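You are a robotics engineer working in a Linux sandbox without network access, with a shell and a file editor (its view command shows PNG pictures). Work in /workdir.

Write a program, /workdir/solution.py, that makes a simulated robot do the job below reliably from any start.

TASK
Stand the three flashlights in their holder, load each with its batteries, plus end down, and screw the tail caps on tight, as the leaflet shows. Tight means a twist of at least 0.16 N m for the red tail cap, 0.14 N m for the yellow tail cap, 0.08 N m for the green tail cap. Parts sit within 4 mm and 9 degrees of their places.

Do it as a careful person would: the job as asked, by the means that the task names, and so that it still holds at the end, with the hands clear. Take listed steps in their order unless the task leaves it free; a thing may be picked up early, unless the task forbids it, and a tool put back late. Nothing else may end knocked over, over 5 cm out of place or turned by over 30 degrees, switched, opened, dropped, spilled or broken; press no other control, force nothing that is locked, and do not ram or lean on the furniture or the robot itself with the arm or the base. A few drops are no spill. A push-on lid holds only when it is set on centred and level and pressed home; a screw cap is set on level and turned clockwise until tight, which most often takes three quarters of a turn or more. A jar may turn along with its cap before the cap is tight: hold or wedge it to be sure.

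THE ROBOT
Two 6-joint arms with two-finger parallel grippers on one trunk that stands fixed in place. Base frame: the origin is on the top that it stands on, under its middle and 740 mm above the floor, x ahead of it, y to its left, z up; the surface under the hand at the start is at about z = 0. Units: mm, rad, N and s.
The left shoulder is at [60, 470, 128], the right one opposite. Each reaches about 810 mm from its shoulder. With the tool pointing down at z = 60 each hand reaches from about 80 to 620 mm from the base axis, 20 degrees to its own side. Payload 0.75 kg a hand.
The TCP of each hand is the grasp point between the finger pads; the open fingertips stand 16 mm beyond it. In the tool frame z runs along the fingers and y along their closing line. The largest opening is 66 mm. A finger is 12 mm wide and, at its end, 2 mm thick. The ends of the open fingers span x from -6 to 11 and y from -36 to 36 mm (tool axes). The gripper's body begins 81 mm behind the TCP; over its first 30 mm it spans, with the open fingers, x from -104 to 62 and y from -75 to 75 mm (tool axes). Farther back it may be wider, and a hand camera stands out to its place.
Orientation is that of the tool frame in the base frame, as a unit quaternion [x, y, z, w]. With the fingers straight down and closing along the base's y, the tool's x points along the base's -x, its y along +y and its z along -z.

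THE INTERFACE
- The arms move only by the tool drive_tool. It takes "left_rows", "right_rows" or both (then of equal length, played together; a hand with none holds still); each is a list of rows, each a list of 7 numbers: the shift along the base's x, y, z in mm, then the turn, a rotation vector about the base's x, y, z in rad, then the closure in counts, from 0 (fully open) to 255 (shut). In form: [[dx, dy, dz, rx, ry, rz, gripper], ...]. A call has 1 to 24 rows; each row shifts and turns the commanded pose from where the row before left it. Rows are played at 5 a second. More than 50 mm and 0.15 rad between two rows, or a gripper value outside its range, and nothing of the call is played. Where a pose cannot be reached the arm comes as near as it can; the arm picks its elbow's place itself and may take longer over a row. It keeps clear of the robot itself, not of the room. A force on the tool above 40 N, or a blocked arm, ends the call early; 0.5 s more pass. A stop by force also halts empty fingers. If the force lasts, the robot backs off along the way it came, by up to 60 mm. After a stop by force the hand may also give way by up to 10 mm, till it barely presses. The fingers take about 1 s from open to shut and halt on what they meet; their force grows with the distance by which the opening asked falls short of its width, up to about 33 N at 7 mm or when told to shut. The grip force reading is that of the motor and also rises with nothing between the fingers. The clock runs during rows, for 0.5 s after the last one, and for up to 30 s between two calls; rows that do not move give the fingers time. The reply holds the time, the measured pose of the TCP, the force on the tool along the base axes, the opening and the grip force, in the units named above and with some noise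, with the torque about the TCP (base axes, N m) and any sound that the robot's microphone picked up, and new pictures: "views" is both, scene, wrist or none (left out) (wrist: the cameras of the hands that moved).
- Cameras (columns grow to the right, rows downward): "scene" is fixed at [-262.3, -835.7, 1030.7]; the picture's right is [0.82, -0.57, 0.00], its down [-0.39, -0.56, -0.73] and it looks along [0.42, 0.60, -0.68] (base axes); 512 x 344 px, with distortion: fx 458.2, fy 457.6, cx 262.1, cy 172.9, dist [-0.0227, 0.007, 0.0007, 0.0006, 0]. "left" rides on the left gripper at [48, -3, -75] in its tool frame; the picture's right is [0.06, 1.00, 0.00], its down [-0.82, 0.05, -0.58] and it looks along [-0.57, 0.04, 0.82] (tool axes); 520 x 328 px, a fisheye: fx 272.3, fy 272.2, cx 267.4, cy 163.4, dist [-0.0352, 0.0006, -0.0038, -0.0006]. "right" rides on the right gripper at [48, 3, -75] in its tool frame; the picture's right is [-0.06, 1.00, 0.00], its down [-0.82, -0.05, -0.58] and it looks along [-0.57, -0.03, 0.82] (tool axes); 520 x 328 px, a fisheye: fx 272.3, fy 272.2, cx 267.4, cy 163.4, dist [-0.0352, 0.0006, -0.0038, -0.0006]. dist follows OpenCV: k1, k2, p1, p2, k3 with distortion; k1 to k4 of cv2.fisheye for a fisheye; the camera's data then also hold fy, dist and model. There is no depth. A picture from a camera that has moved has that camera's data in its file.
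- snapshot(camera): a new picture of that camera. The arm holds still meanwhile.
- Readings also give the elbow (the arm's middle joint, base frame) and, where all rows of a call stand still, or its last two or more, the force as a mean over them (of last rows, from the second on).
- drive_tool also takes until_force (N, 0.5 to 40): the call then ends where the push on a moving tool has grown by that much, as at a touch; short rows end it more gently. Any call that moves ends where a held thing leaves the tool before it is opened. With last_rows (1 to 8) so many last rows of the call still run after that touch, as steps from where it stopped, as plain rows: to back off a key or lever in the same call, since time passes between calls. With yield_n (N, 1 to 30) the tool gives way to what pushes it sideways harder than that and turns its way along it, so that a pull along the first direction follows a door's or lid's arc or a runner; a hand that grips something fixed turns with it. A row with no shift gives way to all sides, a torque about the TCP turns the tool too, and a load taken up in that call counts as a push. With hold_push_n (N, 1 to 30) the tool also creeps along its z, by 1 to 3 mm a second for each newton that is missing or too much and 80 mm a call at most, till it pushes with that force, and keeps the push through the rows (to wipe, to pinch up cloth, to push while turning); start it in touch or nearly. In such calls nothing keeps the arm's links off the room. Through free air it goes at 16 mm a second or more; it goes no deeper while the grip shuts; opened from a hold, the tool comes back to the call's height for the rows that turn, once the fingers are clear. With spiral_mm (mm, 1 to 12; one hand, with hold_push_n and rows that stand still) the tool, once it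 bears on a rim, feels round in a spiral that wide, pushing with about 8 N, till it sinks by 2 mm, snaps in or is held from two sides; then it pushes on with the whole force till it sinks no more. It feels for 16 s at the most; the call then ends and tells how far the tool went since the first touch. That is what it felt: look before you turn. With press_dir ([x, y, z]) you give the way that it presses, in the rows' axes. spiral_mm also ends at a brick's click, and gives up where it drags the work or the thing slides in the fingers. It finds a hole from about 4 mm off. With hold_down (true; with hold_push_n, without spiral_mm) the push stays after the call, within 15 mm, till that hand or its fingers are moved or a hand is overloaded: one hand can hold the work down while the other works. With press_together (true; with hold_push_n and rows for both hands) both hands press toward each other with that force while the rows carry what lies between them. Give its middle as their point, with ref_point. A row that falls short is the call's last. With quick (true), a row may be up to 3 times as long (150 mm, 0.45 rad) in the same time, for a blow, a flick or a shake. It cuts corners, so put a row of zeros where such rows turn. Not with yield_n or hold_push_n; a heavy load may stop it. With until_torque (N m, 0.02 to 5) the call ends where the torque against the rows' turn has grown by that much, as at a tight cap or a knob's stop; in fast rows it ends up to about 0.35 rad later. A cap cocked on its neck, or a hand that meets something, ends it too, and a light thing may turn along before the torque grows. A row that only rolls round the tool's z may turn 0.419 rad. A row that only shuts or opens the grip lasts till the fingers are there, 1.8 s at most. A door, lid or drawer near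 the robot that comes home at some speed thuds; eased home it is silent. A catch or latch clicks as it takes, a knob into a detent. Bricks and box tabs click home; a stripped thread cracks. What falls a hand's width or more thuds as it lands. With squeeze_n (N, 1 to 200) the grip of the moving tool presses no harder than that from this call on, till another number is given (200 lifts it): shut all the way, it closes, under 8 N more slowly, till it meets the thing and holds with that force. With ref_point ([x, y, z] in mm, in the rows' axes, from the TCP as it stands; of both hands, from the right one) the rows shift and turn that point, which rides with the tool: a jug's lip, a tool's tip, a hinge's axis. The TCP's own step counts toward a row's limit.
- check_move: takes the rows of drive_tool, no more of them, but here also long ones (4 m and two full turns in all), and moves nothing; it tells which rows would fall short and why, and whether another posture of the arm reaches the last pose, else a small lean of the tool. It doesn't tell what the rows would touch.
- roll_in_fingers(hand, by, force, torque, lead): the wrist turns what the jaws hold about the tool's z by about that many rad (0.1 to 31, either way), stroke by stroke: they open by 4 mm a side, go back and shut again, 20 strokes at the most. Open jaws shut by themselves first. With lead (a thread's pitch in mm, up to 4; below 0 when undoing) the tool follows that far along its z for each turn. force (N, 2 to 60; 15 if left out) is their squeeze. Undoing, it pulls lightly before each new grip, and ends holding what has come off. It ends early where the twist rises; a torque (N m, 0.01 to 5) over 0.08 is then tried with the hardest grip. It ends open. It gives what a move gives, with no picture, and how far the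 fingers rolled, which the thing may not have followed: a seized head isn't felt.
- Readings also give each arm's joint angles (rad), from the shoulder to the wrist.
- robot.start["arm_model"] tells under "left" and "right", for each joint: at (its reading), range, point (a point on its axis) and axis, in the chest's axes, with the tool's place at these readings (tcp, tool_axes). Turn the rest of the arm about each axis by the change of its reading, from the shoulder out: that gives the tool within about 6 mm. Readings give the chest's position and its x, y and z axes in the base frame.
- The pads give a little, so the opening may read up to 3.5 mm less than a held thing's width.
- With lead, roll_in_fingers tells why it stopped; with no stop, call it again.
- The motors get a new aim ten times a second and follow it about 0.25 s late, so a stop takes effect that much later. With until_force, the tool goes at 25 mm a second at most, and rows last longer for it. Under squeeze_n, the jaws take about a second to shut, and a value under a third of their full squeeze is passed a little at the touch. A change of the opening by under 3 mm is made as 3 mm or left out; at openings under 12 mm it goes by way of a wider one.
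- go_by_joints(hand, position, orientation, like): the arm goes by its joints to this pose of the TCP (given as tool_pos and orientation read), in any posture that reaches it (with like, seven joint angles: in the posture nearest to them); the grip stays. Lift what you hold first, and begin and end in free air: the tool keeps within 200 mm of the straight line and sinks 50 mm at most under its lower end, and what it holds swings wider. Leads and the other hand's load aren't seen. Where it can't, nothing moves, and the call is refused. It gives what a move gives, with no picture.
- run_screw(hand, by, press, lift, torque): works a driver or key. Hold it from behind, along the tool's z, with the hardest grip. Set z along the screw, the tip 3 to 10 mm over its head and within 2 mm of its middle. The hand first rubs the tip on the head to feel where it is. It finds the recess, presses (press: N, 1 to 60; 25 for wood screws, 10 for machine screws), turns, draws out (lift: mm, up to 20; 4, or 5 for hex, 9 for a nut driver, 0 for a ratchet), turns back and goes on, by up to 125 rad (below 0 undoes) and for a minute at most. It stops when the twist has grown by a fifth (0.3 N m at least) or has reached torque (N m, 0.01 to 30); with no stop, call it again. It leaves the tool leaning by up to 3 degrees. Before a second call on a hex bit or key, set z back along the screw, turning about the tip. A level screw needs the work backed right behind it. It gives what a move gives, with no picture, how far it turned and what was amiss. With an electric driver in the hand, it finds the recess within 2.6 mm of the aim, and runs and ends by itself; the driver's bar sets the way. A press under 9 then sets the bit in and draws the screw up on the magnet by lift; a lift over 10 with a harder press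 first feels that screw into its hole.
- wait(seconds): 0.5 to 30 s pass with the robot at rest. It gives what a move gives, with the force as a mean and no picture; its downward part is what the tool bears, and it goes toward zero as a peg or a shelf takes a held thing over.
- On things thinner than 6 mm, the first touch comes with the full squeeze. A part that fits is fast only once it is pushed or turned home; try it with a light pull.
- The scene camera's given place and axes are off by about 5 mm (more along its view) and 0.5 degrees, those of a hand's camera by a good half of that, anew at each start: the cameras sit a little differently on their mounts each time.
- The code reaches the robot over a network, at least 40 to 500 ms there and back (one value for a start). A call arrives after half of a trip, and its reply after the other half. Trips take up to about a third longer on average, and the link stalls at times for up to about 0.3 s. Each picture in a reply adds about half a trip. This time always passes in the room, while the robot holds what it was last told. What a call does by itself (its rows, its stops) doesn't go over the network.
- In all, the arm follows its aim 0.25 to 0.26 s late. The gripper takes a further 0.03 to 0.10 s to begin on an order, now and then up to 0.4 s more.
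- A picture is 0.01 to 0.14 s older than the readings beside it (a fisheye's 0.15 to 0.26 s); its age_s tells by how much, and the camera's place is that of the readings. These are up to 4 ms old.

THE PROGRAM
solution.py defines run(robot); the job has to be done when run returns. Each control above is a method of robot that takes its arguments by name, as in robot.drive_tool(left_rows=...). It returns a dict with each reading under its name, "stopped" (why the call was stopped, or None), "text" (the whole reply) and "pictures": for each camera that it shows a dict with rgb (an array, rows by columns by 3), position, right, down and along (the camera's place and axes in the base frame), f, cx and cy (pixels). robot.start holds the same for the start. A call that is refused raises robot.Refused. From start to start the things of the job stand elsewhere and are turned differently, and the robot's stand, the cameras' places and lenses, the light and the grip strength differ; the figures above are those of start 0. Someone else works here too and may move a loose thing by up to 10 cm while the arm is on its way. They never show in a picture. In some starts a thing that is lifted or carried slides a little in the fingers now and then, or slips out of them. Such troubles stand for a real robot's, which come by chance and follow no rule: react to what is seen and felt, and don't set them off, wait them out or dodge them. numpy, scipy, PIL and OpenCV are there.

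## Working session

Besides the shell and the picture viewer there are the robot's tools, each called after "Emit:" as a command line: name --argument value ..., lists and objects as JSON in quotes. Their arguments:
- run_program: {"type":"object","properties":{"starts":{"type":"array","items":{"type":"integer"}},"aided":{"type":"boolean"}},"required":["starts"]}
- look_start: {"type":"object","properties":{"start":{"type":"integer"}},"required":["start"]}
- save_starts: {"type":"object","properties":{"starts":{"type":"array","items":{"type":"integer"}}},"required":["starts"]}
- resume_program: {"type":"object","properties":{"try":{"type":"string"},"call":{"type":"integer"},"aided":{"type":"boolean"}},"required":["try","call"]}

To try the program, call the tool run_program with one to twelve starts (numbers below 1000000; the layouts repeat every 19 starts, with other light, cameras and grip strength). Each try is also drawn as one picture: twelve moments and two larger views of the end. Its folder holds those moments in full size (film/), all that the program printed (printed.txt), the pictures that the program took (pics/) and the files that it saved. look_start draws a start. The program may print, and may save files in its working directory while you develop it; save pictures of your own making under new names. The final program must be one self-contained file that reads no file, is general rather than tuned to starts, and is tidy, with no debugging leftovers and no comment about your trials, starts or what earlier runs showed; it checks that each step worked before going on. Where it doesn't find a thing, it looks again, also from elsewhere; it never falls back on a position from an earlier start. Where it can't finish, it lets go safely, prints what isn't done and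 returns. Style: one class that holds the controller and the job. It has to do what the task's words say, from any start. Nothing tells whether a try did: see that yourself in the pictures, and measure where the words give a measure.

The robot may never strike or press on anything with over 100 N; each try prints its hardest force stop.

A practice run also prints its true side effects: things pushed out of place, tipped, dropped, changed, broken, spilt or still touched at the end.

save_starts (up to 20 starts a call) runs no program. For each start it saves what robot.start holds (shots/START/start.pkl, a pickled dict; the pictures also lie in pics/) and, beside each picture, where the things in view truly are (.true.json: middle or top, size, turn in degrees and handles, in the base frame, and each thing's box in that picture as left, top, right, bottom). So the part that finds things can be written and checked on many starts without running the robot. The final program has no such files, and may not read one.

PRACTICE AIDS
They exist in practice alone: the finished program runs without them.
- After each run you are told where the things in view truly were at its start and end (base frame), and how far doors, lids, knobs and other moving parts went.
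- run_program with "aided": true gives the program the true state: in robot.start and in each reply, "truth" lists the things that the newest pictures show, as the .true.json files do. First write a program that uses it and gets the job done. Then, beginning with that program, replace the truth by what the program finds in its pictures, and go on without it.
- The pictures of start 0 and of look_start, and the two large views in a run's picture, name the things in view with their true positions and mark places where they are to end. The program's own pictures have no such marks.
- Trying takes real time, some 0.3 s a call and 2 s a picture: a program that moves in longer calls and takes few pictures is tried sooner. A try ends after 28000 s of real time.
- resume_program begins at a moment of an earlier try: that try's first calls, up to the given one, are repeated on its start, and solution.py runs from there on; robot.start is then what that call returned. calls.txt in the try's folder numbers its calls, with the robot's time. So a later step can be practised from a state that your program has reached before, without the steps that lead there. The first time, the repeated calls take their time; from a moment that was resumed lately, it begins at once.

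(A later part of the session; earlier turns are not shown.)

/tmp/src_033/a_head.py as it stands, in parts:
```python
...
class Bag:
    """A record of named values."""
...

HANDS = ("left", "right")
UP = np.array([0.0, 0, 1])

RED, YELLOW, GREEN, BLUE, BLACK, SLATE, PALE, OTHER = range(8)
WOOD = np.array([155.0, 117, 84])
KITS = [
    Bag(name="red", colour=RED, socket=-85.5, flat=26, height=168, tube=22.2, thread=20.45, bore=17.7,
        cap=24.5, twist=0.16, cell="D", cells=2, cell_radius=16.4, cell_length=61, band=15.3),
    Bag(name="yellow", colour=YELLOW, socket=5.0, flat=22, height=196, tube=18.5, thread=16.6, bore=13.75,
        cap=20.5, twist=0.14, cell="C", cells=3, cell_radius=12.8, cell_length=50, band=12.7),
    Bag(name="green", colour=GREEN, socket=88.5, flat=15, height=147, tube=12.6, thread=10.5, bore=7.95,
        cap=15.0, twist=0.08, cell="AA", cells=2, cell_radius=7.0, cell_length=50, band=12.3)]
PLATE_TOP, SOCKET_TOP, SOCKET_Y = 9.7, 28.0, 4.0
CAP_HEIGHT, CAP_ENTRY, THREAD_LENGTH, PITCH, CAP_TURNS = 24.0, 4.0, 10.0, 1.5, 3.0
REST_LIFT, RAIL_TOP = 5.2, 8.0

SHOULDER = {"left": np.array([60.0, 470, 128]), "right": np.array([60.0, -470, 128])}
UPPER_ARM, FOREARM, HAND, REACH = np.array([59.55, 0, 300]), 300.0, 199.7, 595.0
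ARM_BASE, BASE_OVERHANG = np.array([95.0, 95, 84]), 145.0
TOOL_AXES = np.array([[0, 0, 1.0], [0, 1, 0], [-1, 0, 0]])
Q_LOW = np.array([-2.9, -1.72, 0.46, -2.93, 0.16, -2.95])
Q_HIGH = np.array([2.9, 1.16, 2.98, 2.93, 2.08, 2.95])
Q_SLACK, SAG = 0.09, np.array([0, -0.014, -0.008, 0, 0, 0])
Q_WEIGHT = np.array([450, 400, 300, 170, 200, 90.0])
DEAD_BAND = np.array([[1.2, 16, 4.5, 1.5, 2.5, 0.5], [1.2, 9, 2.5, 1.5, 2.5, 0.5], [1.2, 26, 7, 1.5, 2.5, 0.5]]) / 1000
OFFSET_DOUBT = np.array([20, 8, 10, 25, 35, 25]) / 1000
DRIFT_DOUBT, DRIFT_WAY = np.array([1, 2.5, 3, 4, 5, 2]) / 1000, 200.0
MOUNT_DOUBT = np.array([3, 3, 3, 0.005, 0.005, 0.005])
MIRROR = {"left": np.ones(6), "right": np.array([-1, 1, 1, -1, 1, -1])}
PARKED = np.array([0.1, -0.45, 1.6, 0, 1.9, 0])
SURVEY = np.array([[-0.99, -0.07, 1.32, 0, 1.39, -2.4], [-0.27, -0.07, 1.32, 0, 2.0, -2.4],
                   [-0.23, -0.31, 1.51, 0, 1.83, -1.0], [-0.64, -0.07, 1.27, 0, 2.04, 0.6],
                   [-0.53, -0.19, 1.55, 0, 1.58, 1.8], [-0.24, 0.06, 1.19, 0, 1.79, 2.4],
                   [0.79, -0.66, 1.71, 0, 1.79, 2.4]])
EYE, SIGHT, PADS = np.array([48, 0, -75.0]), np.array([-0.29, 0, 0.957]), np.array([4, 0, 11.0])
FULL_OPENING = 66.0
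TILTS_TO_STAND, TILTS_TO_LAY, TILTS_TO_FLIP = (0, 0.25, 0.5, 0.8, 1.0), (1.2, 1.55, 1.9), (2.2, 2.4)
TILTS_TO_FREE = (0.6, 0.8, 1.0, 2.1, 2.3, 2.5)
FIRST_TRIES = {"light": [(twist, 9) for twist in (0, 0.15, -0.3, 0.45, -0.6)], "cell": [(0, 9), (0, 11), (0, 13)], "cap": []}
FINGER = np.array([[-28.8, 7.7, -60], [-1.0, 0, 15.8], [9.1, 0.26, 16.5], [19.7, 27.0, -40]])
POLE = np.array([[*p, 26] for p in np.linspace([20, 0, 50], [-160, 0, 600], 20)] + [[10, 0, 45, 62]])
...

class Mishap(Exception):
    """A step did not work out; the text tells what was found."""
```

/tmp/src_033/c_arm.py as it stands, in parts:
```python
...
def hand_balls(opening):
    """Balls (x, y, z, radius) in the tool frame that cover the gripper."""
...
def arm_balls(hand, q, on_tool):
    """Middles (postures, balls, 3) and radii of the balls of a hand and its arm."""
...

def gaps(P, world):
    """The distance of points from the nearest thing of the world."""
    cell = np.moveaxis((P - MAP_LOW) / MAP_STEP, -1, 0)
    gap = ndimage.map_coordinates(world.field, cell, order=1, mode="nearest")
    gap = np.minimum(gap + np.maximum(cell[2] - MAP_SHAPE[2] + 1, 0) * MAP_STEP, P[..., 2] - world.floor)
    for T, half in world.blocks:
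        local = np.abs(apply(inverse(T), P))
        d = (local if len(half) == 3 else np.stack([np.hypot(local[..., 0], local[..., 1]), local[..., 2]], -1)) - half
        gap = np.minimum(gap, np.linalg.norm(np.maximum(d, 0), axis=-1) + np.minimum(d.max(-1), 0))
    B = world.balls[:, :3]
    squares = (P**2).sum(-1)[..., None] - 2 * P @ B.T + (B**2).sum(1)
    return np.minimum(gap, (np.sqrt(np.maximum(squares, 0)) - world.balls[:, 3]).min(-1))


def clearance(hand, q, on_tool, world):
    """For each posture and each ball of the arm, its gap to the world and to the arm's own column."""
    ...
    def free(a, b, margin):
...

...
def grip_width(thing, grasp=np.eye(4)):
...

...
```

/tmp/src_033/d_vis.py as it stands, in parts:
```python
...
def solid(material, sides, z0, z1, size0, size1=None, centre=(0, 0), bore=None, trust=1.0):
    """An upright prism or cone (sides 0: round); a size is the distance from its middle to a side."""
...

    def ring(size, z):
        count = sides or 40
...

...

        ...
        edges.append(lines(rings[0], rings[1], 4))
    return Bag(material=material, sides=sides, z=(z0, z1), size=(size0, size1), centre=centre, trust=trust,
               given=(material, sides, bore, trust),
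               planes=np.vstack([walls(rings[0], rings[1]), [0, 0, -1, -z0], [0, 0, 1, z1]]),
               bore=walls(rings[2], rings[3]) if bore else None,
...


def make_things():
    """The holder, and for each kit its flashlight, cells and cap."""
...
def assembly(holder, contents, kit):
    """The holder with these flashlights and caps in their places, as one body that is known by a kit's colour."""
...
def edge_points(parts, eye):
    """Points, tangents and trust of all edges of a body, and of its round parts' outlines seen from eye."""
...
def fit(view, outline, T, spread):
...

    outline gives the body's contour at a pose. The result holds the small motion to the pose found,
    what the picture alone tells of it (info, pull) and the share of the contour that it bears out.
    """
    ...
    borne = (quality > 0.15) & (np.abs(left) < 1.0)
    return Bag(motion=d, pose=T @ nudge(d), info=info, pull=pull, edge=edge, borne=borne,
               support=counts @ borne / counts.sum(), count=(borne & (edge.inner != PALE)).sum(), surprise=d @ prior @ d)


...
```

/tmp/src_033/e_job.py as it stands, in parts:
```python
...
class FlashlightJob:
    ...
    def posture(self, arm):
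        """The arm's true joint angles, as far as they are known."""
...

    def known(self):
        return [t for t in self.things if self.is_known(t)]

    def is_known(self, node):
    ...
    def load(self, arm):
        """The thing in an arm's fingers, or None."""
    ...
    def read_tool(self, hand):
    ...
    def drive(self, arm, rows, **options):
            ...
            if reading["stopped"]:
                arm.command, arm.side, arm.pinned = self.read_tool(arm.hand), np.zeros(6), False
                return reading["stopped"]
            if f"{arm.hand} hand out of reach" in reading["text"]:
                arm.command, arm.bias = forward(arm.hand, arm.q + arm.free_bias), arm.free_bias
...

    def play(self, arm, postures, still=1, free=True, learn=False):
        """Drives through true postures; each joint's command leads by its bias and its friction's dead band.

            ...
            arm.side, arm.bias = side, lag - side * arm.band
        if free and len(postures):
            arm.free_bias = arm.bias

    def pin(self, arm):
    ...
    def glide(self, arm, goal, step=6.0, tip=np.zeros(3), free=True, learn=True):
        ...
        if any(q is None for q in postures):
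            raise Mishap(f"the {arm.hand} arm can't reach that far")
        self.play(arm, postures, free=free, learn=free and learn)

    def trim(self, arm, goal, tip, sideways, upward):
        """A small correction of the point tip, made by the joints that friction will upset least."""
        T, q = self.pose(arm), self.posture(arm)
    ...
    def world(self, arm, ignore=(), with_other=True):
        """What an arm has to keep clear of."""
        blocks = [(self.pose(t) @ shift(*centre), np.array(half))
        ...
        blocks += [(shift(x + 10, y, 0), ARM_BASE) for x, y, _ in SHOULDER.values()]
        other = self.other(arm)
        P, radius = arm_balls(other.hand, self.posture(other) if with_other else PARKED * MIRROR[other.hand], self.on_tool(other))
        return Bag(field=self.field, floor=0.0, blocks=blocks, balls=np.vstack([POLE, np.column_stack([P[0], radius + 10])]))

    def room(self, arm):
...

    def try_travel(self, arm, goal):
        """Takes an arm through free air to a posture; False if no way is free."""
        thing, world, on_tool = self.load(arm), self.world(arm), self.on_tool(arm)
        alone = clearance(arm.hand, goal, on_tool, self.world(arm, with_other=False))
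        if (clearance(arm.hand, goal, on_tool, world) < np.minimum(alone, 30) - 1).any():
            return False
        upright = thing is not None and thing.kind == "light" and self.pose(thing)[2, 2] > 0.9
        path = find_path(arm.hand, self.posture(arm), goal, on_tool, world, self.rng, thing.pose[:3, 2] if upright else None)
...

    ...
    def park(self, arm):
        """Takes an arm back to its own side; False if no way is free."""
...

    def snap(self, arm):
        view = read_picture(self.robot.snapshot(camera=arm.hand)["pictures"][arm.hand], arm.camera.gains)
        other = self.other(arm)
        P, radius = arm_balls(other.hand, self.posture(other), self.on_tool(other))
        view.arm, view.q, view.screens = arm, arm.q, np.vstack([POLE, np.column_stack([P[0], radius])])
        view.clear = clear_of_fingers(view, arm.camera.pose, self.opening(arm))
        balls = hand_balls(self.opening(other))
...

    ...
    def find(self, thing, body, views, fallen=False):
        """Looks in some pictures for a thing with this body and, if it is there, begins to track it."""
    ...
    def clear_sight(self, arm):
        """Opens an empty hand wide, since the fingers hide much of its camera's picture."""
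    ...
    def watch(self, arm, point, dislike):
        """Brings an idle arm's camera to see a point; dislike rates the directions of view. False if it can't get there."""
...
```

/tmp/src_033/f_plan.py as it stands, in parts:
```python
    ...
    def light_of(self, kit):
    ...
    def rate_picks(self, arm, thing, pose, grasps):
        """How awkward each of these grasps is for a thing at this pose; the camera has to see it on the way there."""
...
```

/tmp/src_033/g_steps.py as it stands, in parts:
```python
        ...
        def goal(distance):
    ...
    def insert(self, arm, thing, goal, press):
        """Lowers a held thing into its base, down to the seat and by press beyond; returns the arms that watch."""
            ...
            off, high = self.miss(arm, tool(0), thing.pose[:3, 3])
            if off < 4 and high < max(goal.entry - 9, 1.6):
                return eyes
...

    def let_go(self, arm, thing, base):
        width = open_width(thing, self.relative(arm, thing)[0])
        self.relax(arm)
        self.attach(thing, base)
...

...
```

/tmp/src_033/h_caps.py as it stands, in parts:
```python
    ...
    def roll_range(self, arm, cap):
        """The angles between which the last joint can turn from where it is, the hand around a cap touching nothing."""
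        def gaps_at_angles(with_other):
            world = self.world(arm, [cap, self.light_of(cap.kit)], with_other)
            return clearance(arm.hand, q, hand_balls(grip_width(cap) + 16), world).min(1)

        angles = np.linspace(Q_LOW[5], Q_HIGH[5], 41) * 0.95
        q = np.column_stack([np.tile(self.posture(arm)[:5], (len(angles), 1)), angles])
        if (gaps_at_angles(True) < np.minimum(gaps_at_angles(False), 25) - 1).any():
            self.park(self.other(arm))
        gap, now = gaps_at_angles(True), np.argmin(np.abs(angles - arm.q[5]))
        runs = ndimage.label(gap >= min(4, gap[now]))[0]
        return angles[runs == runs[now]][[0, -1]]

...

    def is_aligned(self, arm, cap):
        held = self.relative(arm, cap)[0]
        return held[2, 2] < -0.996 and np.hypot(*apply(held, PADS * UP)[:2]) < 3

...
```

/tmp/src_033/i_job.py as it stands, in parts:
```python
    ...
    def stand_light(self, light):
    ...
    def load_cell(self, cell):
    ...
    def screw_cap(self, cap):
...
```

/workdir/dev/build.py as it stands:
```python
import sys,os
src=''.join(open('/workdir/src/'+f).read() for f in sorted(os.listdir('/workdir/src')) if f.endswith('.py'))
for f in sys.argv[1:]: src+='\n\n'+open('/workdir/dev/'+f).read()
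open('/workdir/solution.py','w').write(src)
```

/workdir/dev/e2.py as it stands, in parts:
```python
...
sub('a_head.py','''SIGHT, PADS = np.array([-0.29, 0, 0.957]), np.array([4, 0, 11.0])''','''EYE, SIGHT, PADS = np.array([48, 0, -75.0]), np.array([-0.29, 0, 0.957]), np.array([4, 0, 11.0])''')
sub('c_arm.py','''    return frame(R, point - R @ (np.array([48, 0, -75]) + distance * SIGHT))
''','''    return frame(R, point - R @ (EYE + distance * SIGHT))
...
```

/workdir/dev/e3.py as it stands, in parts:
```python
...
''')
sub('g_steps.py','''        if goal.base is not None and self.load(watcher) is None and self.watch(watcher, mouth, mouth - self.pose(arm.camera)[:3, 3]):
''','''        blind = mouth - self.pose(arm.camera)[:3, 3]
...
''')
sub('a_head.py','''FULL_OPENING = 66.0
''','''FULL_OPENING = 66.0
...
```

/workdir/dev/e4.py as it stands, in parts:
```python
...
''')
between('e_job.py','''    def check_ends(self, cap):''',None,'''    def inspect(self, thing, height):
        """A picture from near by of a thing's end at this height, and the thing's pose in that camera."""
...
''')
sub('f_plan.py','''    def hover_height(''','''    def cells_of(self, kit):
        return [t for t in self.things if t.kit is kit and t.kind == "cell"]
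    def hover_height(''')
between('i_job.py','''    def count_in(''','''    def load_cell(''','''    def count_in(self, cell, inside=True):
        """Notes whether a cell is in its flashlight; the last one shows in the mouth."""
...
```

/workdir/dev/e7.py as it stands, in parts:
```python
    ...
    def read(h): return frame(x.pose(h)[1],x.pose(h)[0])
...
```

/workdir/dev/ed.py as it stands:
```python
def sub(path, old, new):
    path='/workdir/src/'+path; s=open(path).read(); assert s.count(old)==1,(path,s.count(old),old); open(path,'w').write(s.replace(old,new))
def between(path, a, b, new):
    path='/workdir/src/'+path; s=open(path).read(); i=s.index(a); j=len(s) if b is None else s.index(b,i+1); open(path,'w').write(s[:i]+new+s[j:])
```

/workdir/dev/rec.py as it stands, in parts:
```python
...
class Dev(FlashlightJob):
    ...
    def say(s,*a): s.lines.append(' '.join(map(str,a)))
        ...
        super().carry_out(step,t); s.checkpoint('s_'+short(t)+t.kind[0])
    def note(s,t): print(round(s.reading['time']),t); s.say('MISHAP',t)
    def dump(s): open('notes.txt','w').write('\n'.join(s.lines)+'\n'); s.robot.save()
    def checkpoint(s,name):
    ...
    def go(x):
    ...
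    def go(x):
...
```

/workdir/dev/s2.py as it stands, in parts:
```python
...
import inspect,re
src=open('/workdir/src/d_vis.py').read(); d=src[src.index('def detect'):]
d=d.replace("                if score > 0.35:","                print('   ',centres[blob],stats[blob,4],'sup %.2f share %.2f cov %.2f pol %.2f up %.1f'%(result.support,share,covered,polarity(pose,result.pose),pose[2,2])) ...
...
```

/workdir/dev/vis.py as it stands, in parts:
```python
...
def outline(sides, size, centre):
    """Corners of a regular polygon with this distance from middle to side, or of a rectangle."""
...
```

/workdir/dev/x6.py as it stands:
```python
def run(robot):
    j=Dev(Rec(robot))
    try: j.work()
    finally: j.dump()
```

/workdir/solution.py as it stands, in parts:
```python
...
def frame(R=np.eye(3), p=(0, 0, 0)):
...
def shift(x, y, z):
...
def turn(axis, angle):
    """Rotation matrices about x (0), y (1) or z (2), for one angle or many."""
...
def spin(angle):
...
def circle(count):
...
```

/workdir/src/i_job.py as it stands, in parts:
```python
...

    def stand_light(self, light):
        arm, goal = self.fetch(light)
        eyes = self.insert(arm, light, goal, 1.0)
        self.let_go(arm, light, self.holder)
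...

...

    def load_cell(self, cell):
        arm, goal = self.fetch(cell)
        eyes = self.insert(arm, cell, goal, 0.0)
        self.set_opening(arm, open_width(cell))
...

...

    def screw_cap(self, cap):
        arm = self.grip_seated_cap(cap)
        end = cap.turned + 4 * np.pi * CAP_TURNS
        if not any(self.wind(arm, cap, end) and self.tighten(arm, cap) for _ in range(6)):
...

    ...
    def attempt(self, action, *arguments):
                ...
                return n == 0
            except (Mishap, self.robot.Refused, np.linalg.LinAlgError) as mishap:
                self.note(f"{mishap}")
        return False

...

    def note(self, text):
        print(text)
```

```bash
cd /workdir; python - <<'E'
import sys; sys.path.insert(0,'dev')
from ed import *
sub('e_job.py','''                arm.command, arm.side, arm.pinned = self.read_tool(arm.hand), np.zeros(6), False
                return reading["stopped"]
''','''                for halted in self.arms if "other arm" in reading["stopped"] else [arm]:
                    halted.command, halted.side, halted.pinned = self.read_tool(halted.hand), np.zeros(6), False
                return reading["stopped"]
''')
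sub('e_job.py','''        if free and len(postures):
            arm.free_bias = arm.bias
''','''        if free and len(postures):
            arm.free_bias, arm.pinned = arm.bias, arm.pinned and np.abs(arm.bias - SAG).max() < 0.05
''')
sub('e_job.py','''            raise Mishap(f"the {arm.hand} arm can't reach that far")
        self.play(arm, postures, free=free, learn=free and learn)
''','''            raise Mishap(f"the {arm.hand} arm can't reach that far")
        if self.is_hindered(arm, postures[::-3], self.on_tool(arm), 15):
            self.park(self.other(arm))
        self.play(arm, postures, free=free, learn=free and learn)
''')
sub('e_job.py','''    def try_travel(self, arm, goal):
        """Takes an arm through free air to a posture; False if no way is free."""
        thing, world, on_tool = self.load(arm), self.world(arm), self.on_tool(arm)
        alone = clearance(arm.hand, goal, on_tool, self.world(arm, with_other=False))
        if (clearance(arm.hand, goal, on_tool, world) < np.minimum(alone, 30) - 1).any():
            return False
''','''    def other_balls(self, arm, parked=False):
        """Balls (x, y, z, radius) that cover the other arm, where it is or where it parks."""
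        other = self.other(arm)
        P, radius = arm_balls(other.hand, PARKED * MIRROR[other.hand] if parked else self.posture(other), self.on_tool(other))
        return np.column_stack([P[0], radius])

    def is_hindered(self, arm, postures, margin):
        """Whether the other arm is nearer than margin to an arm in one of these postures."""
        P, radius = arm_balls(arm.hand, postures, self.on_tool(arm))
        return (ball_gaps(P, self.other_balls(arm)) - radius).min() < margin

    def try_travel(self, arm, goal):
        """Takes an arm through free air to a posture; False if no way is free."""
        thing, world, on_tool = self.load(arm), self.world(arm), self.on_tool(arm)
        if self.is_hindered(arm, goal, 39):
            return False
''')
sub('e_job.py','postures[::-3], self.on_tool(arm), 15)','postures, 25)')
sub('e_job.py','''        other = self.other(arm)
        P, radius = arm_balls(other.hand, self.posture(other) if with_other else PARKED * MIRROR[other.hand], self.on_tool(other))
        return Bag(field=self.field, floor=0.0, blocks=blocks, balls=np.vstack([POLE, np.column_stack([P[0], radius + 10])]))
''','''        return Bag(field=self.field, floor=0.0, blocks=blocks, balls=np.vstack([POLE, self.other_balls(arm, not with_other) + [0, 0, 0, 10]]))
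''')
sub('e_job.py','''        P, radius = arm_balls(other.hand, self.posture(other), self.on_tool(other))
        view.arm, view.q, view.screens = arm, arm.q, np.vstack([POLE, np.column_stack([P[0], radius])])
''','''        view.arm, view.q, view.screens = arm, arm.q, np.vstack([POLE, self.other_balls(arm)])
''')
sub('c_arm.py','''    B = world.balls[:, :3]
    squares = (P**2).sum(-1)[..., None] - 2 * P @ B.T + (B**2).sum(1)
    return np.minimum(gap, (np.sqrt(np.maximum(squares, 0)) - world.balls[:, 3]).min(-1))
''','''    return np.minimum(gap, ball_gaps(P, world.balls))
''')
sub('c_arm.py','''def gaps(P, world):
''','''def ball_gaps(P, balls):
    """The distance of points from the nearest of some balls."""
    squares = (P**2).sum(-1)[..., None] - 2 * P @ balls[:, :3].T + (balls[:, :3]**2).sum(1)
    return (np.sqrt(np.maximum(squares, 0)) - balls[:, 3]).min(-1)


def gaps(P, world):
''')
sub('h_caps.py','''        def gaps_at_angles(with_other):
            world = self.world(arm, [cap, self.light_of(cap.kit)], with_other)
            return clearance(arm.hand, q, hand_balls(grip_width(cap) + 16), world).min(1)

''','')
sub('h_caps.py','''        if (gaps_at_angles(True) < np.minimum(gaps_at_angles(False), 25) - 1).any():
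            self.park(self.other(arm))
        gap, now = gaps_at_angles(True), np.argmin(np.abs(angles - arm.q[5]))
''','''        if self.is_hindered(arm, q, 34):
            self.park(self.other(arm))
        gap = clearance(arm.hand, q, hand_balls(grip_width(cap) + 16), self.world(arm, [cap, self.light_of(cap.kit)])).min(1)
        now = np.argmin(np.abs(angles - arm.q[5]))
''')
sub('g_steps.py','if off < 4 and high < max(goal.entry - 9, 1.6):','if off < (10 if thing.kind == "cell" else 4) and high < max(goal.entry - 9, 1.6):')
E
cat > dev/force.py <<'E'
import pickle,numpy as np,os,sys,glob
for run in sorted(glob.glob(f'/workdir/runs/{sys.argv[1]}*')):
    L=pickle.load(open(run+'/log.pkl','rb')); out=[]
    for i,(n,k,r) in enumerate(L):
        for h in ('left','right'):
            if h+'_rows' in k and np.linalg.norm(r[h+'_contact_force'])>21: out.append(f"{i}{h[0]}:{np.linalg.norm(r[h+'_contact_force']):.0f}")
    print(run[-12:],' '.join(out),'| heard',[(i,x[7:]) for i,(n,k,r) in enumerate(L) for x in r.get('text','').split('\n') if x.startswith('heard') and 'thud' not in x])
E
python dev/force.py 033
```

```text
033_start212  | heard []
033_start213 685l:21 | heard []
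033_start214  | heard []
033_start215  | heard []
033_start216  | heard []
033_start217  | heard []
033_start218  | heard []
033_start219  | heard []
033_start220  | heard []
033_start221 103r:29 104r:33 105r:39 707l:26 709l:26 | heard []
033_start222  | heard []
033_start223  | heard []
```

```bash
cd /workdir; python - <<'E'
import sys; sys.path.insert(0,'dev')
from ed import *
sub('e_job.py','''        """Whether the other arm is nearer than margin to an arm in one of these postures."""
        P, radius = arm_balls(arm.hand, postures, self.on_tool(arm))
        return (ball_gaps(P, self.other_balls(arm)) - radius).min() < margin
''','''        """Whether the other arm comes within margin of an arm in one of these postures, and parking it would help."""
        P, radius = arm_balls(arm.hand, postures, self.on_tool(arm))
        now, parked = ((ball_gaps(P, self.other_balls(arm, parked)) - radius).min() for parked in (False, True))
        return now < min(margin, parked - 10)
''')
E
python dev/build.py; grep -n "bias" src/*.py | head -30; python - <<'E'
import pickle,numpy as np,os,sys,glob
sys.argv=['x']
exec(open('/workdir/solution.py').read()); exec(open('/workdir/dev/rec.py').read())
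for run in sorted(glob.glob('/workdir/runs/033*')):
    m=np.zeros(6)
    for f in glob.glob(run+'/s_*.pkl'):
        state,table=pickle.load(open(f,'rb'))
        for d in table:
            if 'free_bias' in d: m=np.maximum(m,np.abs(d['free_bias']-SAG))
    print(run[-3:],(m*1000).round())
E
```

```text
src/e_job.py:20:                      command=forward(hand, q + SAG), pinned=False, bias=SAG, free_bias=SAG, side=np.zeros(6), band=DEAD_BAND[0])
src/e_job.py:139:                arm.command, arm.bias = forward(arm.hand, arm.q + arm.free_bias), arm.free_bias
src/e_job.py:147:        """Drives through true postures; each joint's command leads by its bias and its friction's dead band.
src/e_job.py:155:            command = q + arm.bias + side * arm.band
src/e_job.py:166:            side = np.where(sure, side, np.clip((lag - arm.bias) / arm.band, -1, 1))
src/e_job.py:168:            arm.band = np.clip(arm.band + turned * 0.12 * ((lag - arm.bias) * side - arm.band), *DEAD_BAND[1:])
src/e_job.py:169:            arm.side, arm.bias = side, lag - side * arm.band
src/e_job.py:171:            arm.free_bias, arm.pinned = arm.bias, arm.pinned and np.abs(arm.bias - SAG).max() < 0.05
src/e_job.py:179:            arm.command, arm.bias, arm.free_bias, arm.pinned = T, SAG, SAG, not self.reading["stopped"]
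src/e_job.py:184:        arm.bias, arm.side = arm.free_bias, np.zeros(6)
src/g_steps.py:17:        bias, stalls = arm.free_bias, 0
src/g_steps.py:29:                arm.free_bias = bias
212 [12. 22. 25. 22. 20. 24.]
213 [ 7. 20. 20. 15.  9. 18.]
214 [ 6. 17. 57. 15. 29. 19.]
215 [10. 35. 92. 26. 50. 33.]
216 [17. 30. 45. 17. 24. 21.]
217 [11. 18. 33. 16. 15. 28.]
218 [18. 14. 30. 22. 14. 32.]
219 [ 8. 18. 22. 19. 10. 23.]
220 [13. 27. 41. 25. 32. 10.]
221 [ 20.  83. 217. 110. 155. 109.]
222 [ 6. 39. 78. 42. 55. 49.]
223 [ 9. 25. 52. 15. 24. 16.]
```

```bash
cd /workdir; for s in runs/033_start*; do echo -n "${s: -3}: "; grep "TRUE tight" $s/notes.txt | awk '{n=split($NF,a,"/"); printf "%s turned %s twist %s | ", $3, $4, a[3]}'; echo; done; grep -A3 -B3 "TRUE tight" runs/033_start213/notes.txt | cut -d'#' -f1 | cut -c1-420 | head -30
```

```text
212: True turned 18.89 twist 0.19 | True turned 18.93 twist 0.44 | True turned 18.83 twist 0.25 | 
213: True turned 19.00 twist 0.20 | True turned 18.73 twist 0.27 | False turned 18.73 twist 0.21 | True turned 19.01 twist 0.34 | 
214: True turned 18.92 twist 0.15 | True turned 19.05 twist 0.29 | True turned 19.01 twist 0.31 | 
215: True turned 18.99 twist 0.17 | True turned 19.11 twist 0.29 | True turned 18.85 twist 0.27 | 
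216: True turned 18.89 twist 0.17 | True turned 19.03 twist 0.28 | True turned 19.01 twist 0.41 | 
217: True turned 18.91 twist 0.17 | True turned 18.73 twist 0.28 | True turned 18.76 twist 0.25 | 
218: True turned 18.75 twist 0.14 | True turned 19.68 twist 0.27 | True turned 19.01 twist 0.29 | 
219: True turned 18.83 twist 0.15 | True turned 19.09 twist 0.31 | False turned 18.80 twist 0.22 | True turned 19.01 twist 0.31 | 
220: True turned 18.95 twist 0.17 | True turned 18.83 twist 0.30 | True turned 19.17 twist 0.27 | 
221: True turned 19.16 twist 0.25 | True turned 18.69 twist 0.31 | True turned 19.48 twist 0.25 | 
222: True turned 18.72 twist 0.20 | True turned 19.00 twist 0.39 | True turned 21.72 twist 0.33 | 
223: True turned 18.95 twist 0.20 | True turned 18.77 twist 0.31 | True turned 18.98 twist 0.34 | 
   TRUE regrip 14.84 None None None F [5.9, 10.6, 4.5] op 28.3 TW 
  STOP 485 drive_tool stopped in row 5 (right hand): the torque grew by the amount asked; the commanded pose is now the measured one | []
   TRUE bound 18.93 None None None F [2.1, 3.5, 1.6] op 28.3 TW 
   TRUE tight True 19.00 None None None F [1.4, 2.8, 1.8] op 28.3 TW  1.295/0.013/0.03 1.307/0.014/0.03 1.327/0.007/0.05 1.341/0.006/0.05 1.351/0.009/0.03 1.359/0.014/0.06 1.367/0.019/0.21 1.367/0.019/0.20 1.367/0.019/0.20
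 173 c505 r in tool [ 3.4 -2.1 24.7] op 54.3 gc0.98/3 < g0.2,4.4 rlx  
 174 c507 r in tool [ 5. -5.5 85.7] op 54.3 gc0.89/1 < g2.3,10.4  
CHECK s_gcc 507
--
   TRUE regrip 13.90 None None None F [0.0, 0.1, 14.2] op 47.3 TW 
  STOP 580 drive_tool stopped in row 12 (left hand): the torque grew by the amount asked; the commanded pose is now the measured one | []
   TRUE bound 18.69 None None None F [-0.1, 1.4, 0.5] op 47.3 TW 
   TRUE tight True 18.73 None None None F [0.3, 0.5, -0.5] op 47.3 TW  1.987/0.008/0.03 1.997/0.011/0.04 2.009/0.012/0.02 2.019/0.015/0.12 2.021/0.026/0.28 2.021/0.026/0.27 2.021/0.026/0.27
 195 c596 l in tool [ 0. -2.5 26.2] op 65.9 rc0.92/1 < g1.0,4.2 rlx  
 196 c598 l in tool [-1.2 -4.7 81.5] op 65.9 rc1.00/0 < g0.4,4.9  
CHECK s_rcc 598
--
   TRUE regrip 16.78 None None None F [7.1, -12.4, 7.7] op 39.3 TW 
  STOP 701 drive_tool stopped in row 19 (left hand): the torque grew by the amount asked; the commanded pose is now the measured one | []
   TRUE bound 18.66 None None None F [4.0, -7.5, 5.7] op 39.5 TW 
   TRUE tight False 18.73 None None None F [0.1, -0.1, 0.7] op 39.5 TW  -0.912/0.013/0.13 -0.897/0.011/0.24 -0.890/0.016/0.20 -0.879/0.018/0.23 -0.867/0.019/0.22 -0.851/0.016/0.24 -0.845/0.023/0.31 -0.844/0.023/0.24 -0.844/0.023/0.21
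  STOP 718 drive_tool stopped in row 4 (left hand): the torque grew by the amount asked; the commanded pose is now the measured one | []
   TRUE bound 18.96 None None None F [4.9, -8.9, 8.9] op 39.3 TW 
   TRUE tight True 19.01 None None None F [1.9, -5.1, 4.4] op 39.3 TW  -0.622/0.016/-0.02 -0.611/0.017/0.02 -0.597/0.016/0.01 -0.584/0.016/0.03 -0.574/0.019/0.05 -0.569/0.028/0.20 -0.567/0.039/0.34 -0.567/0.039/0.32 -0.567/0.039/0.34
 222 c738 l in tool [-0.6 0.4 23.9] op 65.4 yc0.85/1 < g0.0,4.8 rlx  
 223 c740 l in tool [-0.8 2.4 81.6] op 65.4 yc0.92/0 < g2.0,7.0  
CHECK s_ycc 740
```

```bash
cd /workdir; python - <<'E'
import glob,re
for run in sorted(glob.glob('runs/033*'))+sorted(glob.glob('runs/028*')):
    for l in open(run+'/notes.txt'):
        if 'TRUE tight' in l:
            p=l.split(); S=[tuple(map(float,x.split('/'))) for x in l.split('TW')[1].split()]
            if float(p[3])<18.86 or p[2]=='False' or max(s[2] for s in S[:-4] or [(0,0,0)])>0.12:
                print(run[-3:],p[2],p[3],' '.join(f"{(s[0]-S[-1][0])*1000:.0f}:{s[2]*100:.0f}" for s in S[-16:]))
E
```

```text
212 True 18.89 -68:9 -61:14 -44:7 -36:9 -25:14 -17:17 0:20 0:18 0:19
212 True 18.93 -16:2 -8:7 -6:13 -1:25 -2:43 0:45 0:44
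212 True 18.83 -35:2 -21:-1 -10:10 -8:18 0:27 0:26 0:25
213 True 18.73 -34:3 -24:4 -12:2 -2:12 0:28 0:27 0:27
213 False 18.73 -68:13 -53:24 -46:20 -35:23 -23:22 -7:24 -1:31 0:24 0:21
214 True 19.01 -50:3 -36:5 -22:5 -16:13 -13:22 0:30 0:28 0:31
215 True 19.11 -51:0 -37:3 -28:9 -19:11 -13:29 -13:25 0:31 0:28 0:29
215 True 18.85 -51:3 -40:3 -27:9 -24:20 -10:27 1:31 1:29 0:27
217 True 18.91 -86:8 -77:4 -65:8 -56:14 -45:15 -34:16 -13:18 -13:12 0:19 0:17 0:17
217 True 18.73 -29:-0 -20:7 -11:9 -5:26 -3:29 -3:29 0:28
217 True 18.76 -117:8 -115:14 -95:21 -87:18 -71:20 -64:23 -48:24 -37:22 -26:23 -15:25 -14:21 0:27 0:26 0:25
218 True 18.75 -83:2 -73:5 -64:7 -55:12 -35:8 -32:17 -32:13 -13:15 -13:10 0:15 0:18 0:14
219 True 18.83 -69:1 -55:2 -47:9 -40:17 -37:12 -26:15 -12:17 -12:16 0:17 0:16 0:15
219 True 19.09 -47:2 -34:4 -18:-1 -12:17 -12:23 0:35 0:35 0:31
219 False 18.80 -50:1 -33:0 -31:3 -25:22 -18:24 0:25 0:25 0:22
220 True 18.95 -33:5 -22:5 -15:16 -15:12 0:17 0:17 0:17
220 True 18.83 -103:3 -91:8 -80:14 -70:11 -45:9 -47:8 -31:25 -21:22 -16:23 0:31 0:30 0:30
221 True 18.69 -62:-1 -46:2 -35:8 -27:11 -17:9 -4:17 -2:31 -2:30 0:31
221 True 19.48 -49:1 -39:5 -29:10 -25:18 -15:24 0:26 0:26 0:25
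222 True 18.72 -95:4 -85:3 -70:8 -58:9 -51:14 -40:17 -37:14 -25:16 -14:15 1:19 1:16 0:20
222 True 21.72 -72:-3 -53:-2 -50:4 -37:2 -24:4 -13:14 -10:16 -2:40 -2:33 0:33
223 True 18.95 -119:2 -108:9 -103:14 -90:13 -74:17 -63:16 -55:16 -37:16 -25:18 -15:15 0:19 0:20 0:20
223 True 18.77 -146:8 -136:17 -124:20 -114:22 -99:22 -85:26 -77:25 -61:25 -49:25 -41:27 -27:29 -27:27 -11:26 0:31 0:31 0:31
200 True 18.83 -27:4 -7:9 0:29 0:26 0:25
201 True 18.98 -125:3 -110:7 -96:16 -78:13 -55:17 -38:19 -38:15 -20:14 0:23 0:23 0:25
201 True 18.91 -66:2 -52:17 -41:18 -15:25 -2:32 -2:31 0:28
202 True 18.78 -18:8 -4:16 -2:30 -2:34 0:33
203 True 18.77 -70:5 -47:7 -24:12 -10:15 -10:12 -1:22 0:18 0:15
204 True 18.86 -64:2 -55:11 -37:14 -13:16 0:23 0:17 0:20
204 True 18.82 -47:9 -20:13 -12:11 0:31 0:31 0:33
205 False 18.90 -59:5 -43:9 -26:8 -2:17 -1:14 0:10
205 True 18.85 -41:4 -25:8 -7:16 0:24 0:27 0:22
206 True 18.83 -54:3 -28:7 -21:16 0:18 0:17 0:15
206 True 18.74 -41:1 -26:1 -11:17 0:34 0:35 0:35
207 True 18.84 -103:5 -83:6 -64:4 -40:3 -23:16 -21:27 -1:32 -1:29 0:32
208 True 18.83 -52:12 -40:24 -20:26 0:28 0:33 0:34
208 True 20.25 -71:10 -52:12 -47:26 -47:22 -20:23 -1:27 0:25 0:22
209 False 19.78 -14:5 -7:9 0:30 0:28 0:24
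209 True 20.11 -95:-0 -67:2 -55:4 -32:1 -17:17 -14:27 -2:42 -2:45 0:40
209 False 18.84 -22:2 -12:9 -1:26 -1:27 0:20
210 True 18.73 -89:2 -70:15 -57:29 -57:27 -39:31 -39:27 -16:27 0:36 0:30 0:31
210 True 19.05 -50:-1 -29:13 -22:25 0:30 0:29 0:27
211 True 19.06 -187:-2 -170:11 -155:13 -133:15 -114:15 -98:18 -98:14 -75:17 -75:15 -56:17 -31:19 -31:15 -23:17 0:17 0:18 0:16
```

```bash
cd /workdir; python dev/build.py; python - <<'E'
import ast,re,collections
s=open('solution.py').read(); t=ast.parse(s)
words=collections.Counter(re.findall(r'[A-Za-z_][A-Za-z_0-9]*',s))
names=set()
for n in ast.walk(t):
    if isinstance(n,(ast.FunctionDef,ast.ClassDef)): names.add(n.name)
    if isinstance(n,ast.Name) and isinstance(n.ctx,ast.Store): names.add(n.id)
    if isinstance(n,ast.keyword) and n.arg: names.add(n.arg)
    if isinstance(n,ast.Attribute) and isinstance(n.ctx,ast.Store): names.add(n.attr)
print('once:',[n for n in names if words[n]<2])
# bag fields never read
reads={n.attr for n in ast.walk(t) if isinstance(n,ast.Attribute) and isinstance(n.ctx,ast.Load)}
print('fields unread:',{k.arg for n in ast.walk(t) if isinstance(n,ast.Call) and getattr(n.func,'id','')=='Bag' for k in n.keywords if k.arg and k.arg not in reads})
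for f in ast.walk(t):
    if isinstance(f,ast.FunctionDef):
        st={n.id for n in ast.walk(f) if isinstance(n,ast.Name) and isinstance(n.ctx,ast.Store)}|{a.arg for a in f.args.args}
        ld={n.id for n in ast.walk(f) if isinstance(n,ast.Name) and isinstance(n.ctx,ast.Load)}
        if st-ld-{'_','self'}: print(f.name,st-ld)
L=s.split('\n'); print(len(L),[(i+1,len(l)) for i,l in enumerate(L) if len(l)>135])
print([f.name for f in ast.walk(t) if isinstance(f,ast.FunctionDef) and not ast.get_docstring(f)])
E
grep -n "#" solution.py | grep -v "# ---" ; awk 'length>135' solution.py
```

```text
once: ['default', 'rcond', 'orientation', 'borderMode', 'mode', 'endpoint', 'return_predecessors', 'until_torque']
fields unread: {'motion'}
2048 [(542, 141), (560, 156), (1067, 142), (1132, 137), (1323, 139), (1352, 142), (1438, 142), (1510, 141)]
['frame', 'shift', 'inverse', 'apply', 'rotation_vector', 'spin', 'circle', 'unit', 'ramp', 'forward', 'grip_width', 'open_width', 'sample', 'middle', 'image_normals', 'shift_grid', 'run', '__init__', 'fine', 'free', 'ring', 'lines', 'thing', 'polarity', '__init__', 'known', 'is_known', 'other', 'read_tool', 'opening', 'snap', 'light_of', 'cells_of', 'set_opening', 'let_go', 'is_aligned', 'check_seated', 'stand_light', 'load_cell', 'screw_cap', 'note', 'remoteness', 'dislike', 'goal', 'tool', 'begin']
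        whole.parts = whole.parts + [solid(*p.given[:2], p.z[0] + at[2], p.z[1] + at[2], *p.size, at[:2], *p.given[2:]) for p in thing.parts]
    lying = [spin(a) @ frame(turn(1, np.pi / 2 + slope), UP * (height + (0 if fallen else REST_LIFT))) for a in circle(48 if thing.kind == "light" else 24)]
        return Bag(field=self.field, floor=0.0, blocks=blocks, balls=np.vstack([POLE, self.other_balls(arm, not with_other) + [0, 0, 0, 10]]))
                cv2.circle(view.clear, tuple(uv.astype(int).tolist()), int(1.5 + view.lens.f[0] * radius / np.linalg.norm(point)), 0, -1)
                if not self.find(thing, thing, views, thing.fallen) and (thing.last_pose is not None or thing.sought) and not thing.fallen:
        spots = [(arm, np.clip(q * MIRROR[arm.hand] + self.rng.normal(size=6) * scatter, Q_LOW, Q_HIGH)) for arm in self.arms for q in SURVEY]
            if self.load(arm) is None and (self.watch(arm, point, dislike) or self.park(self.other(arm)) and self.watch(arm, point, dislike)):
            costs = self.rate_picks(arm, thing, pose, grasps) + 0.7 * (tilt - tilts[len(tilts) // 3])**2 + 1.5 * abs(roll) + 0.2 * abs(aside)
```

```bash
cd /workdir; python - <<'E'
import sys; sys.path.insert(0,'dev')
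from ed import *
# constants, grouped and explained
between('a_head.py','HANDS = ("left", "right")','class Mishap','''HANDS = ("left", "right")
UP = np.array([0.0, 0, 1])

# Materials as the cameras tell them apart, and the colour of the table.
RED, YELLOW, GREEN, BLUE, BLACK, SLATE, PALE, OTHER = range(8)
WOOD = np.array([155.0, 117, 84])

# The parts. Widths are radii; socket is the place along the holder, band the length of a cell's white plus end.
KITS = [
    Bag(name="red", colour=RED, socket=-85.5, flat=26, height=168, tube=22.2, thread=20.45, bore=17.7,
        cap=24.5, twist=0.16, cell="D", cells=2, cell_radius=16.4, cell_length=61, band=15.3),
    Bag(name="yellow", colour=YELLOW, socket=5.0, flat=22, height=196, tube=18.5, thread=16.6, bore=13.75,
        cap=20.5, twist=0.14, cell="C", cells=3, cell_radius=12.8, cell_length=50, band=12.7),
    Bag(name="green", colour=GREEN, socket=88.5, flat=15, height=147, tube=12.6, thread=10.5, bore=7.95,
        cap=15.0, twist=0.08, cell="AA", cells=2, cell_radius=7.0, cell_length=50, band=12.3)]
PLATE_TOP, SOCKET_TOP, SOCKET_Y = 9.7, 28.0, 4.0
CAP_HEIGHT, CAP_ENTRY, THREAD_LENGTH, PITCH, CAP_TURNS = 24.0, 4.0, 10.0, 1.5, 3.0
REST_LIFT, RAIL_TOP = 5.2, 8.0

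# The robot's build; the pole between the arms is covered by balls (x, y, z, radius).
SHOULDER = {"left": np.array([60.0, 470, 128]), "right": np.array([60.0, -470, 128])}
UPPER_ARM, FOREARM, HAND, REACH = np.array([59.55, 0, 300]), 300.0, 199.7, 595.0
ARM_BASE, BASE_OVERHANG = np.array([95.0, 95, 84]), 145.0
POLE = np.array([[*p, 26] for p in np.linspace([20, 0, 50], [-160, 0, 600], 20)] + [[10, 0, 45, 62]])
Q_LOW = np.array([-2.9, -1.72, 0.46, -2.93, 0.16, -2.95])
Q_HIGH = np.array([2.9, 1.16, 2.98, 2.93, 2.08, 2.95])
Q_SLACK, Q_WEIGHT = 0.09, np.array([450, 400, 300, 170, 200, 90.0])

# The hand, in the tool frame: its camera and where that sees best, the pads' middle and a finger's outline.
TOOL_AXES = np.array([[0, 0, 1.0], [0, 1, 0], [-1, 0, 0]])
EYE, SIGHT, PADS = np.array([48, 0, -75.0]), np.array([-0.29, 0, 0.957]), np.array([4, 0, 11.0])
FINGER = np.array([[-28.8, 7.7, -60], [-1.0, 0, 15.8], [9.1, 0.26, 16.5], [19.7, 27.0, -40]])
FULL_OPENING = 66.0

# The soft joints: their sag, their friction's dead band (usual, least, most) and the doubts that the filter begins with.
SAG = np.array([0, -0.014, -0.008, 0, 0, 0])
DEAD_BAND = np.array([[1.2, 16, 4.5, 1.5, 2.5, 0.5], [1.2, 9, 2.5, 1.5, 2.5, 0.5], [1.2, 26, 7, 1.5, 2.5, 0.5]]) / 1000
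OFFSET_DOUBT = np.array([20, 8, 10, 25, 35, 25]) / 1000
DRIFT_DOUBT, DRIFT_WAY = np.array([1, 2.5, 3, 4, 5, 2]) / 1000, 200.0
MOUNT_DOUBT = np.array([3, 3, 3, 0.005, 0.005, 0.005])

# Postures of the left arm, for waiting and for looking over the table; the right arm mirrors them.
MIRROR = {"left": np.ones(6), "right": np.array([-1, 1, 1, -1, 1, -1])}
PARKED = np.array([0.1, -0.45, 1.6, 0, 1.9, 0])
SURVEY = np.array([[-0.99, -0.07, 1.32, 0, 1.39, -2.4], [-0.27, -0.07, 1.32, 0, 2.0, -2.4],
                   [-0.23, -0.31, 1.51, 0, 1.83, -1.0], [-0.64, -0.07, 1.27, 0, 2.04, 0.6],
                   [-0.53, -0.19, 1.55, 0, 1.58, 1.8], [-0.24, 0.06, 1.19, 0, 1.79, 2.4],
                   [0.79, -0.66, 1.71, 0, 1.79, 2.4]])

# Tilts of the fingers against a thing's axis for what is to be done with it, and the twists and depths that ease it in.
TILTS_TO_STAND, TILTS_TO_LAY, TILTS_TO_FLIP = (0, 0.25, 0.5, 0.8, 1.0), (1.2, 1.55, 1.9), (2.2, 2.4)
TILTS_TO_FREE = (0.6, 0.8, 1.0, 2.1, 2.3, 2.5)
PROBES = {"light": [(twist, 9) for twist in (0, 0.15, -0.3, 0.45, -0.6)], "cell": [(0, 9), (0, 11), (0, 13)], "cap": []}

# The map of what else stands on the table.
MAP_LOW, MAP_STEP, MAP_SHAPE = np.array([-200.0, -800, 0]), 10.0, (100, 160, 40)


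''')
sub('g_steps.py','FIRST_TRIES','PROBES')
sub('d_vis.py','Bag(motion=d, pose=','Bag(pose=')
sub('d_vis.py','The result holds the small motion to the pose found,\n    what','The result holds the pose found,\n    what')
sub('d_vis.py','''        whole.parts = whole.parts + [solid(*p.given[:2], p.z[0] + at[2], p.z[1] + at[2], *p.size, at[:2], *p.given[2:]) for p in thing.parts]
''','''        whole.parts = whole.parts + [solid(p.material, p.sides, *(p.z + at[2]), *p.size, at[:2], p.bore_size, p.trust)
                                     for p in thing.parts]
''')
sub('d_vis.py','''    return Bag(material=material, sides=sides, z=(z0, z1), size=(size0, size1), centre=centre, trust=trust,
               given=(material, sides, bore, trust),
''','''    return Bag(material=material, sides=sides, z=np.array([z0, z1]), size=(size0, size1), centre=centre, bore_size=bore, trust=trust,
''')
sub('d_vis.py','''    lying = [spin(a) @ frame(turn(1, np.pi / 2 + slope), UP * (height + (0 if fallen else REST_LIFT))) for a in circle(48 if thing.kind == "light" else 24)]
''','''    on_side = frame(turn(1, np.pi / 2 + slope), UP * (height + (0 if fallen else REST_LIFT)))
    lying = [spin(a) @ on_side for a in circle(48 if thing.kind == "light" else 24)]
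''')
sub('e_job.py','''        return Bag(field=self.field, floor=0.0, blocks=blocks, balls=np.vstack([POLE, self.other_balls(arm, not with_other) + [0, 0, 0, 10]]))
''','''        balls = np.vstack([POLE, self.other_balls(arm, parked=not with_other) + [0, 0, 0, 10]])
        return Bag(field=self.field, floor=0.0, blocks=blocks, balls=balls)
''')
sub('e_job.py','''"""What an arm has to keep clear of."""''','''"""What an arm has to keep clear of; without with_other, the other arm counts as parked."""''')
sub('e_job.py','''                cv2.circle(view.clear, tuple(uv.astype(int).tolist()), int(1.5 + view.lens.f[0] * radius / np.linalg.norm(point)), 0, -1)
''','''                size = int(1.5 + view.lens.f[0] * radius / np.linalg.norm(point))
                cv2.circle(view.clear, tuple(uv.astype(int).tolist()), size, 0, -1)
''')
sub('e_job.py','''                if not self.find(thing, thing, views, thing.fallen) and (thing.last_pose is not None or thing.sought) and not thing.fallen:
''','''                may_have_fallen = not thing.fallen and (thing.last_pose is not None or thing.sought)
                if not self.find(thing, thing, views, thing.fallen) and may_have_fallen:
''')
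sub('e_job.py','''        spots = [(arm, np.clip(q * MIRROR[arm.hand] + self.rng.normal(size=6) * scatter, Q_LOW, Q_HIGH)) for arm in self.arms for q in SURVEY]
''','''        spots = [(arm, np.clip(q * MIRROR[arm.hand] + self.rng.normal(size=6) * scatter, Q_LOW, Q_HIGH))
                 for arm in self.arms for q in SURVEY]
''')
sub('e_job.py','''            if self.load(arm) is None and (self.watch(arm, point, dislike) or self.park(self.other(arm)) and self.watch(arm, point, dislike)):
                self.clear_sight(arm)
''','''            if self.load(arm) is not None:
                continue
            if self.watch(arm, point, dislike) or self.park(self.other(arm)) and self.watch(arm, point, dislike):
                self.clear_sight(arm)
''')
sub('f_plan.py','''            costs = self.rate_picks(arm, thing, pose, grasps) + 0.7 * (tilt - tilts[len(tilts) // 3])**2 + 1.5 * abs(roll) + 0.2 * abs(aside)
            costs += 1.6 * (leans / leans[-1])**2 if lying else 0.5 * (tilt > 0)
''','''            costs = self.rate_picks(arm, thing, pose, grasps) + 0.7 * (tilt - tilts[len(tilts) // 3])**2 + 1.5 * abs(roll)
            costs += 1.6 * (leans / leans[-1])**2 + 0.2 * abs(aside) if lying else 0.5 * (tilt > 0)
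''')
sub('e_job.py','''    def snap(self, arm):
''','''    def snap(self, arm):
        """A new picture of an arm's camera, with its own fingers and the other hand masked out."""
''')
sub('e_job.py','''    def known(self):
''','''    def known(self):
        """The things whose places are known."""
''')
sub('g_steps.py','''    def let_go(self, arm, thing, base):
''','''    def let_go(self, arm, thing, base):
        """Stops pressing and opens the hand; from then on the thing goes with base."""
''')
sub('h_caps.py','''    def is_aligned(self, arm, cap):
''','''    def is_aligned(self, arm, cap):
        """Whether the hand would turn about a cap's axis."""
''')
sub('i_job.py','''    def stand_light(self, light):
''','''    def stand_light(self, light):
        """Stands a flashlight head down in the socket of its colour."""
''')
sub('i_job.py','''    def load_cell(self, cell):
''','''    def load_cell(self, cell):
        """Sets a cell's plus end into its flashlight and lets it slide down."""
''')
sub('i_job.py','''    def screw_cap(self, cap):
''','''    def screw_cap(self, cap):
        """Screws a cap on until it is tight; one that binds too early is undone for another go."""
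''')
sub('i_job.py','''            except (Mishap, self.robot.Refused, np.linalg.LinAlgError) as mishap:
                self.note(f"{mishap}")
''','''            except (Mishap, self.robot.Refused, ValueError) as mishap:
                print(f"Setback: {mishap}.")
''')
sub('i_job.py','''
    def note(self, text):
        print(text)
''','')
s=open('dev/rec.py').read()
s=s.replace("    def note(s,t): print(round(s.reading['time']),t); s.say('MISHAP',t)\n","")
s+='''
import builtins
def print(*a,**k):
    if a and str(a[0]).startswith('Setback'):
        import sys as _s
        j=_s._getframe(1).f_locals['self']; j.say('MISHAP',a[0]); a=(round(j.reading['time']),)+a
        if isinstance(_s._getframe(1).f_locals['mishap'],ValueError): j.say(traceback.format_exc())
    builtins.print(*a,**k)
'''
open('dev/rec.py','w').write(s)
E
python dev/build.py; awk 'length>135' solution.py; (timeout 550 python dev/t7.py 0 1 2 3 4 5 6 7 8 9 > /tmp/a1.txt 2>&1 &  timeout 550 python dev/t7.py 10 11 12 13 14 15 16 17 18 > /tmp/a2.txt 2>&1; wait); cat /tmp/a1.txt /tmp/a2.txt | grep -c -v NONE; grep -i "none\|error" /tmp/a1.txt /tmp/a2.txt; python - <<'E'
exec(open('/workdir/solution.py').read())
T=make_things(); T[1].pose=shift(KITS[0].socket,4,9.7); w=assembly(T[0],[T[1]],KITS[0]); print(len(w.parts),w.parts[-1].z,w.parts[-2].bore is not None, edge_points(w.parts,np.array([0,300,300.]))[0].shape)
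E
```

```text
19
13 [175.3  176.32] True (1980, 3)
```

```bash
cd /workdir; python dev/build.py rec.py x6.py; python -c "exec(open('solution.py').read()); print('ok')"; grep -n "note(" solution.py; rm -rf /tmp/src_034; cp -r src /tmp/src_034
```

```text
ok
```

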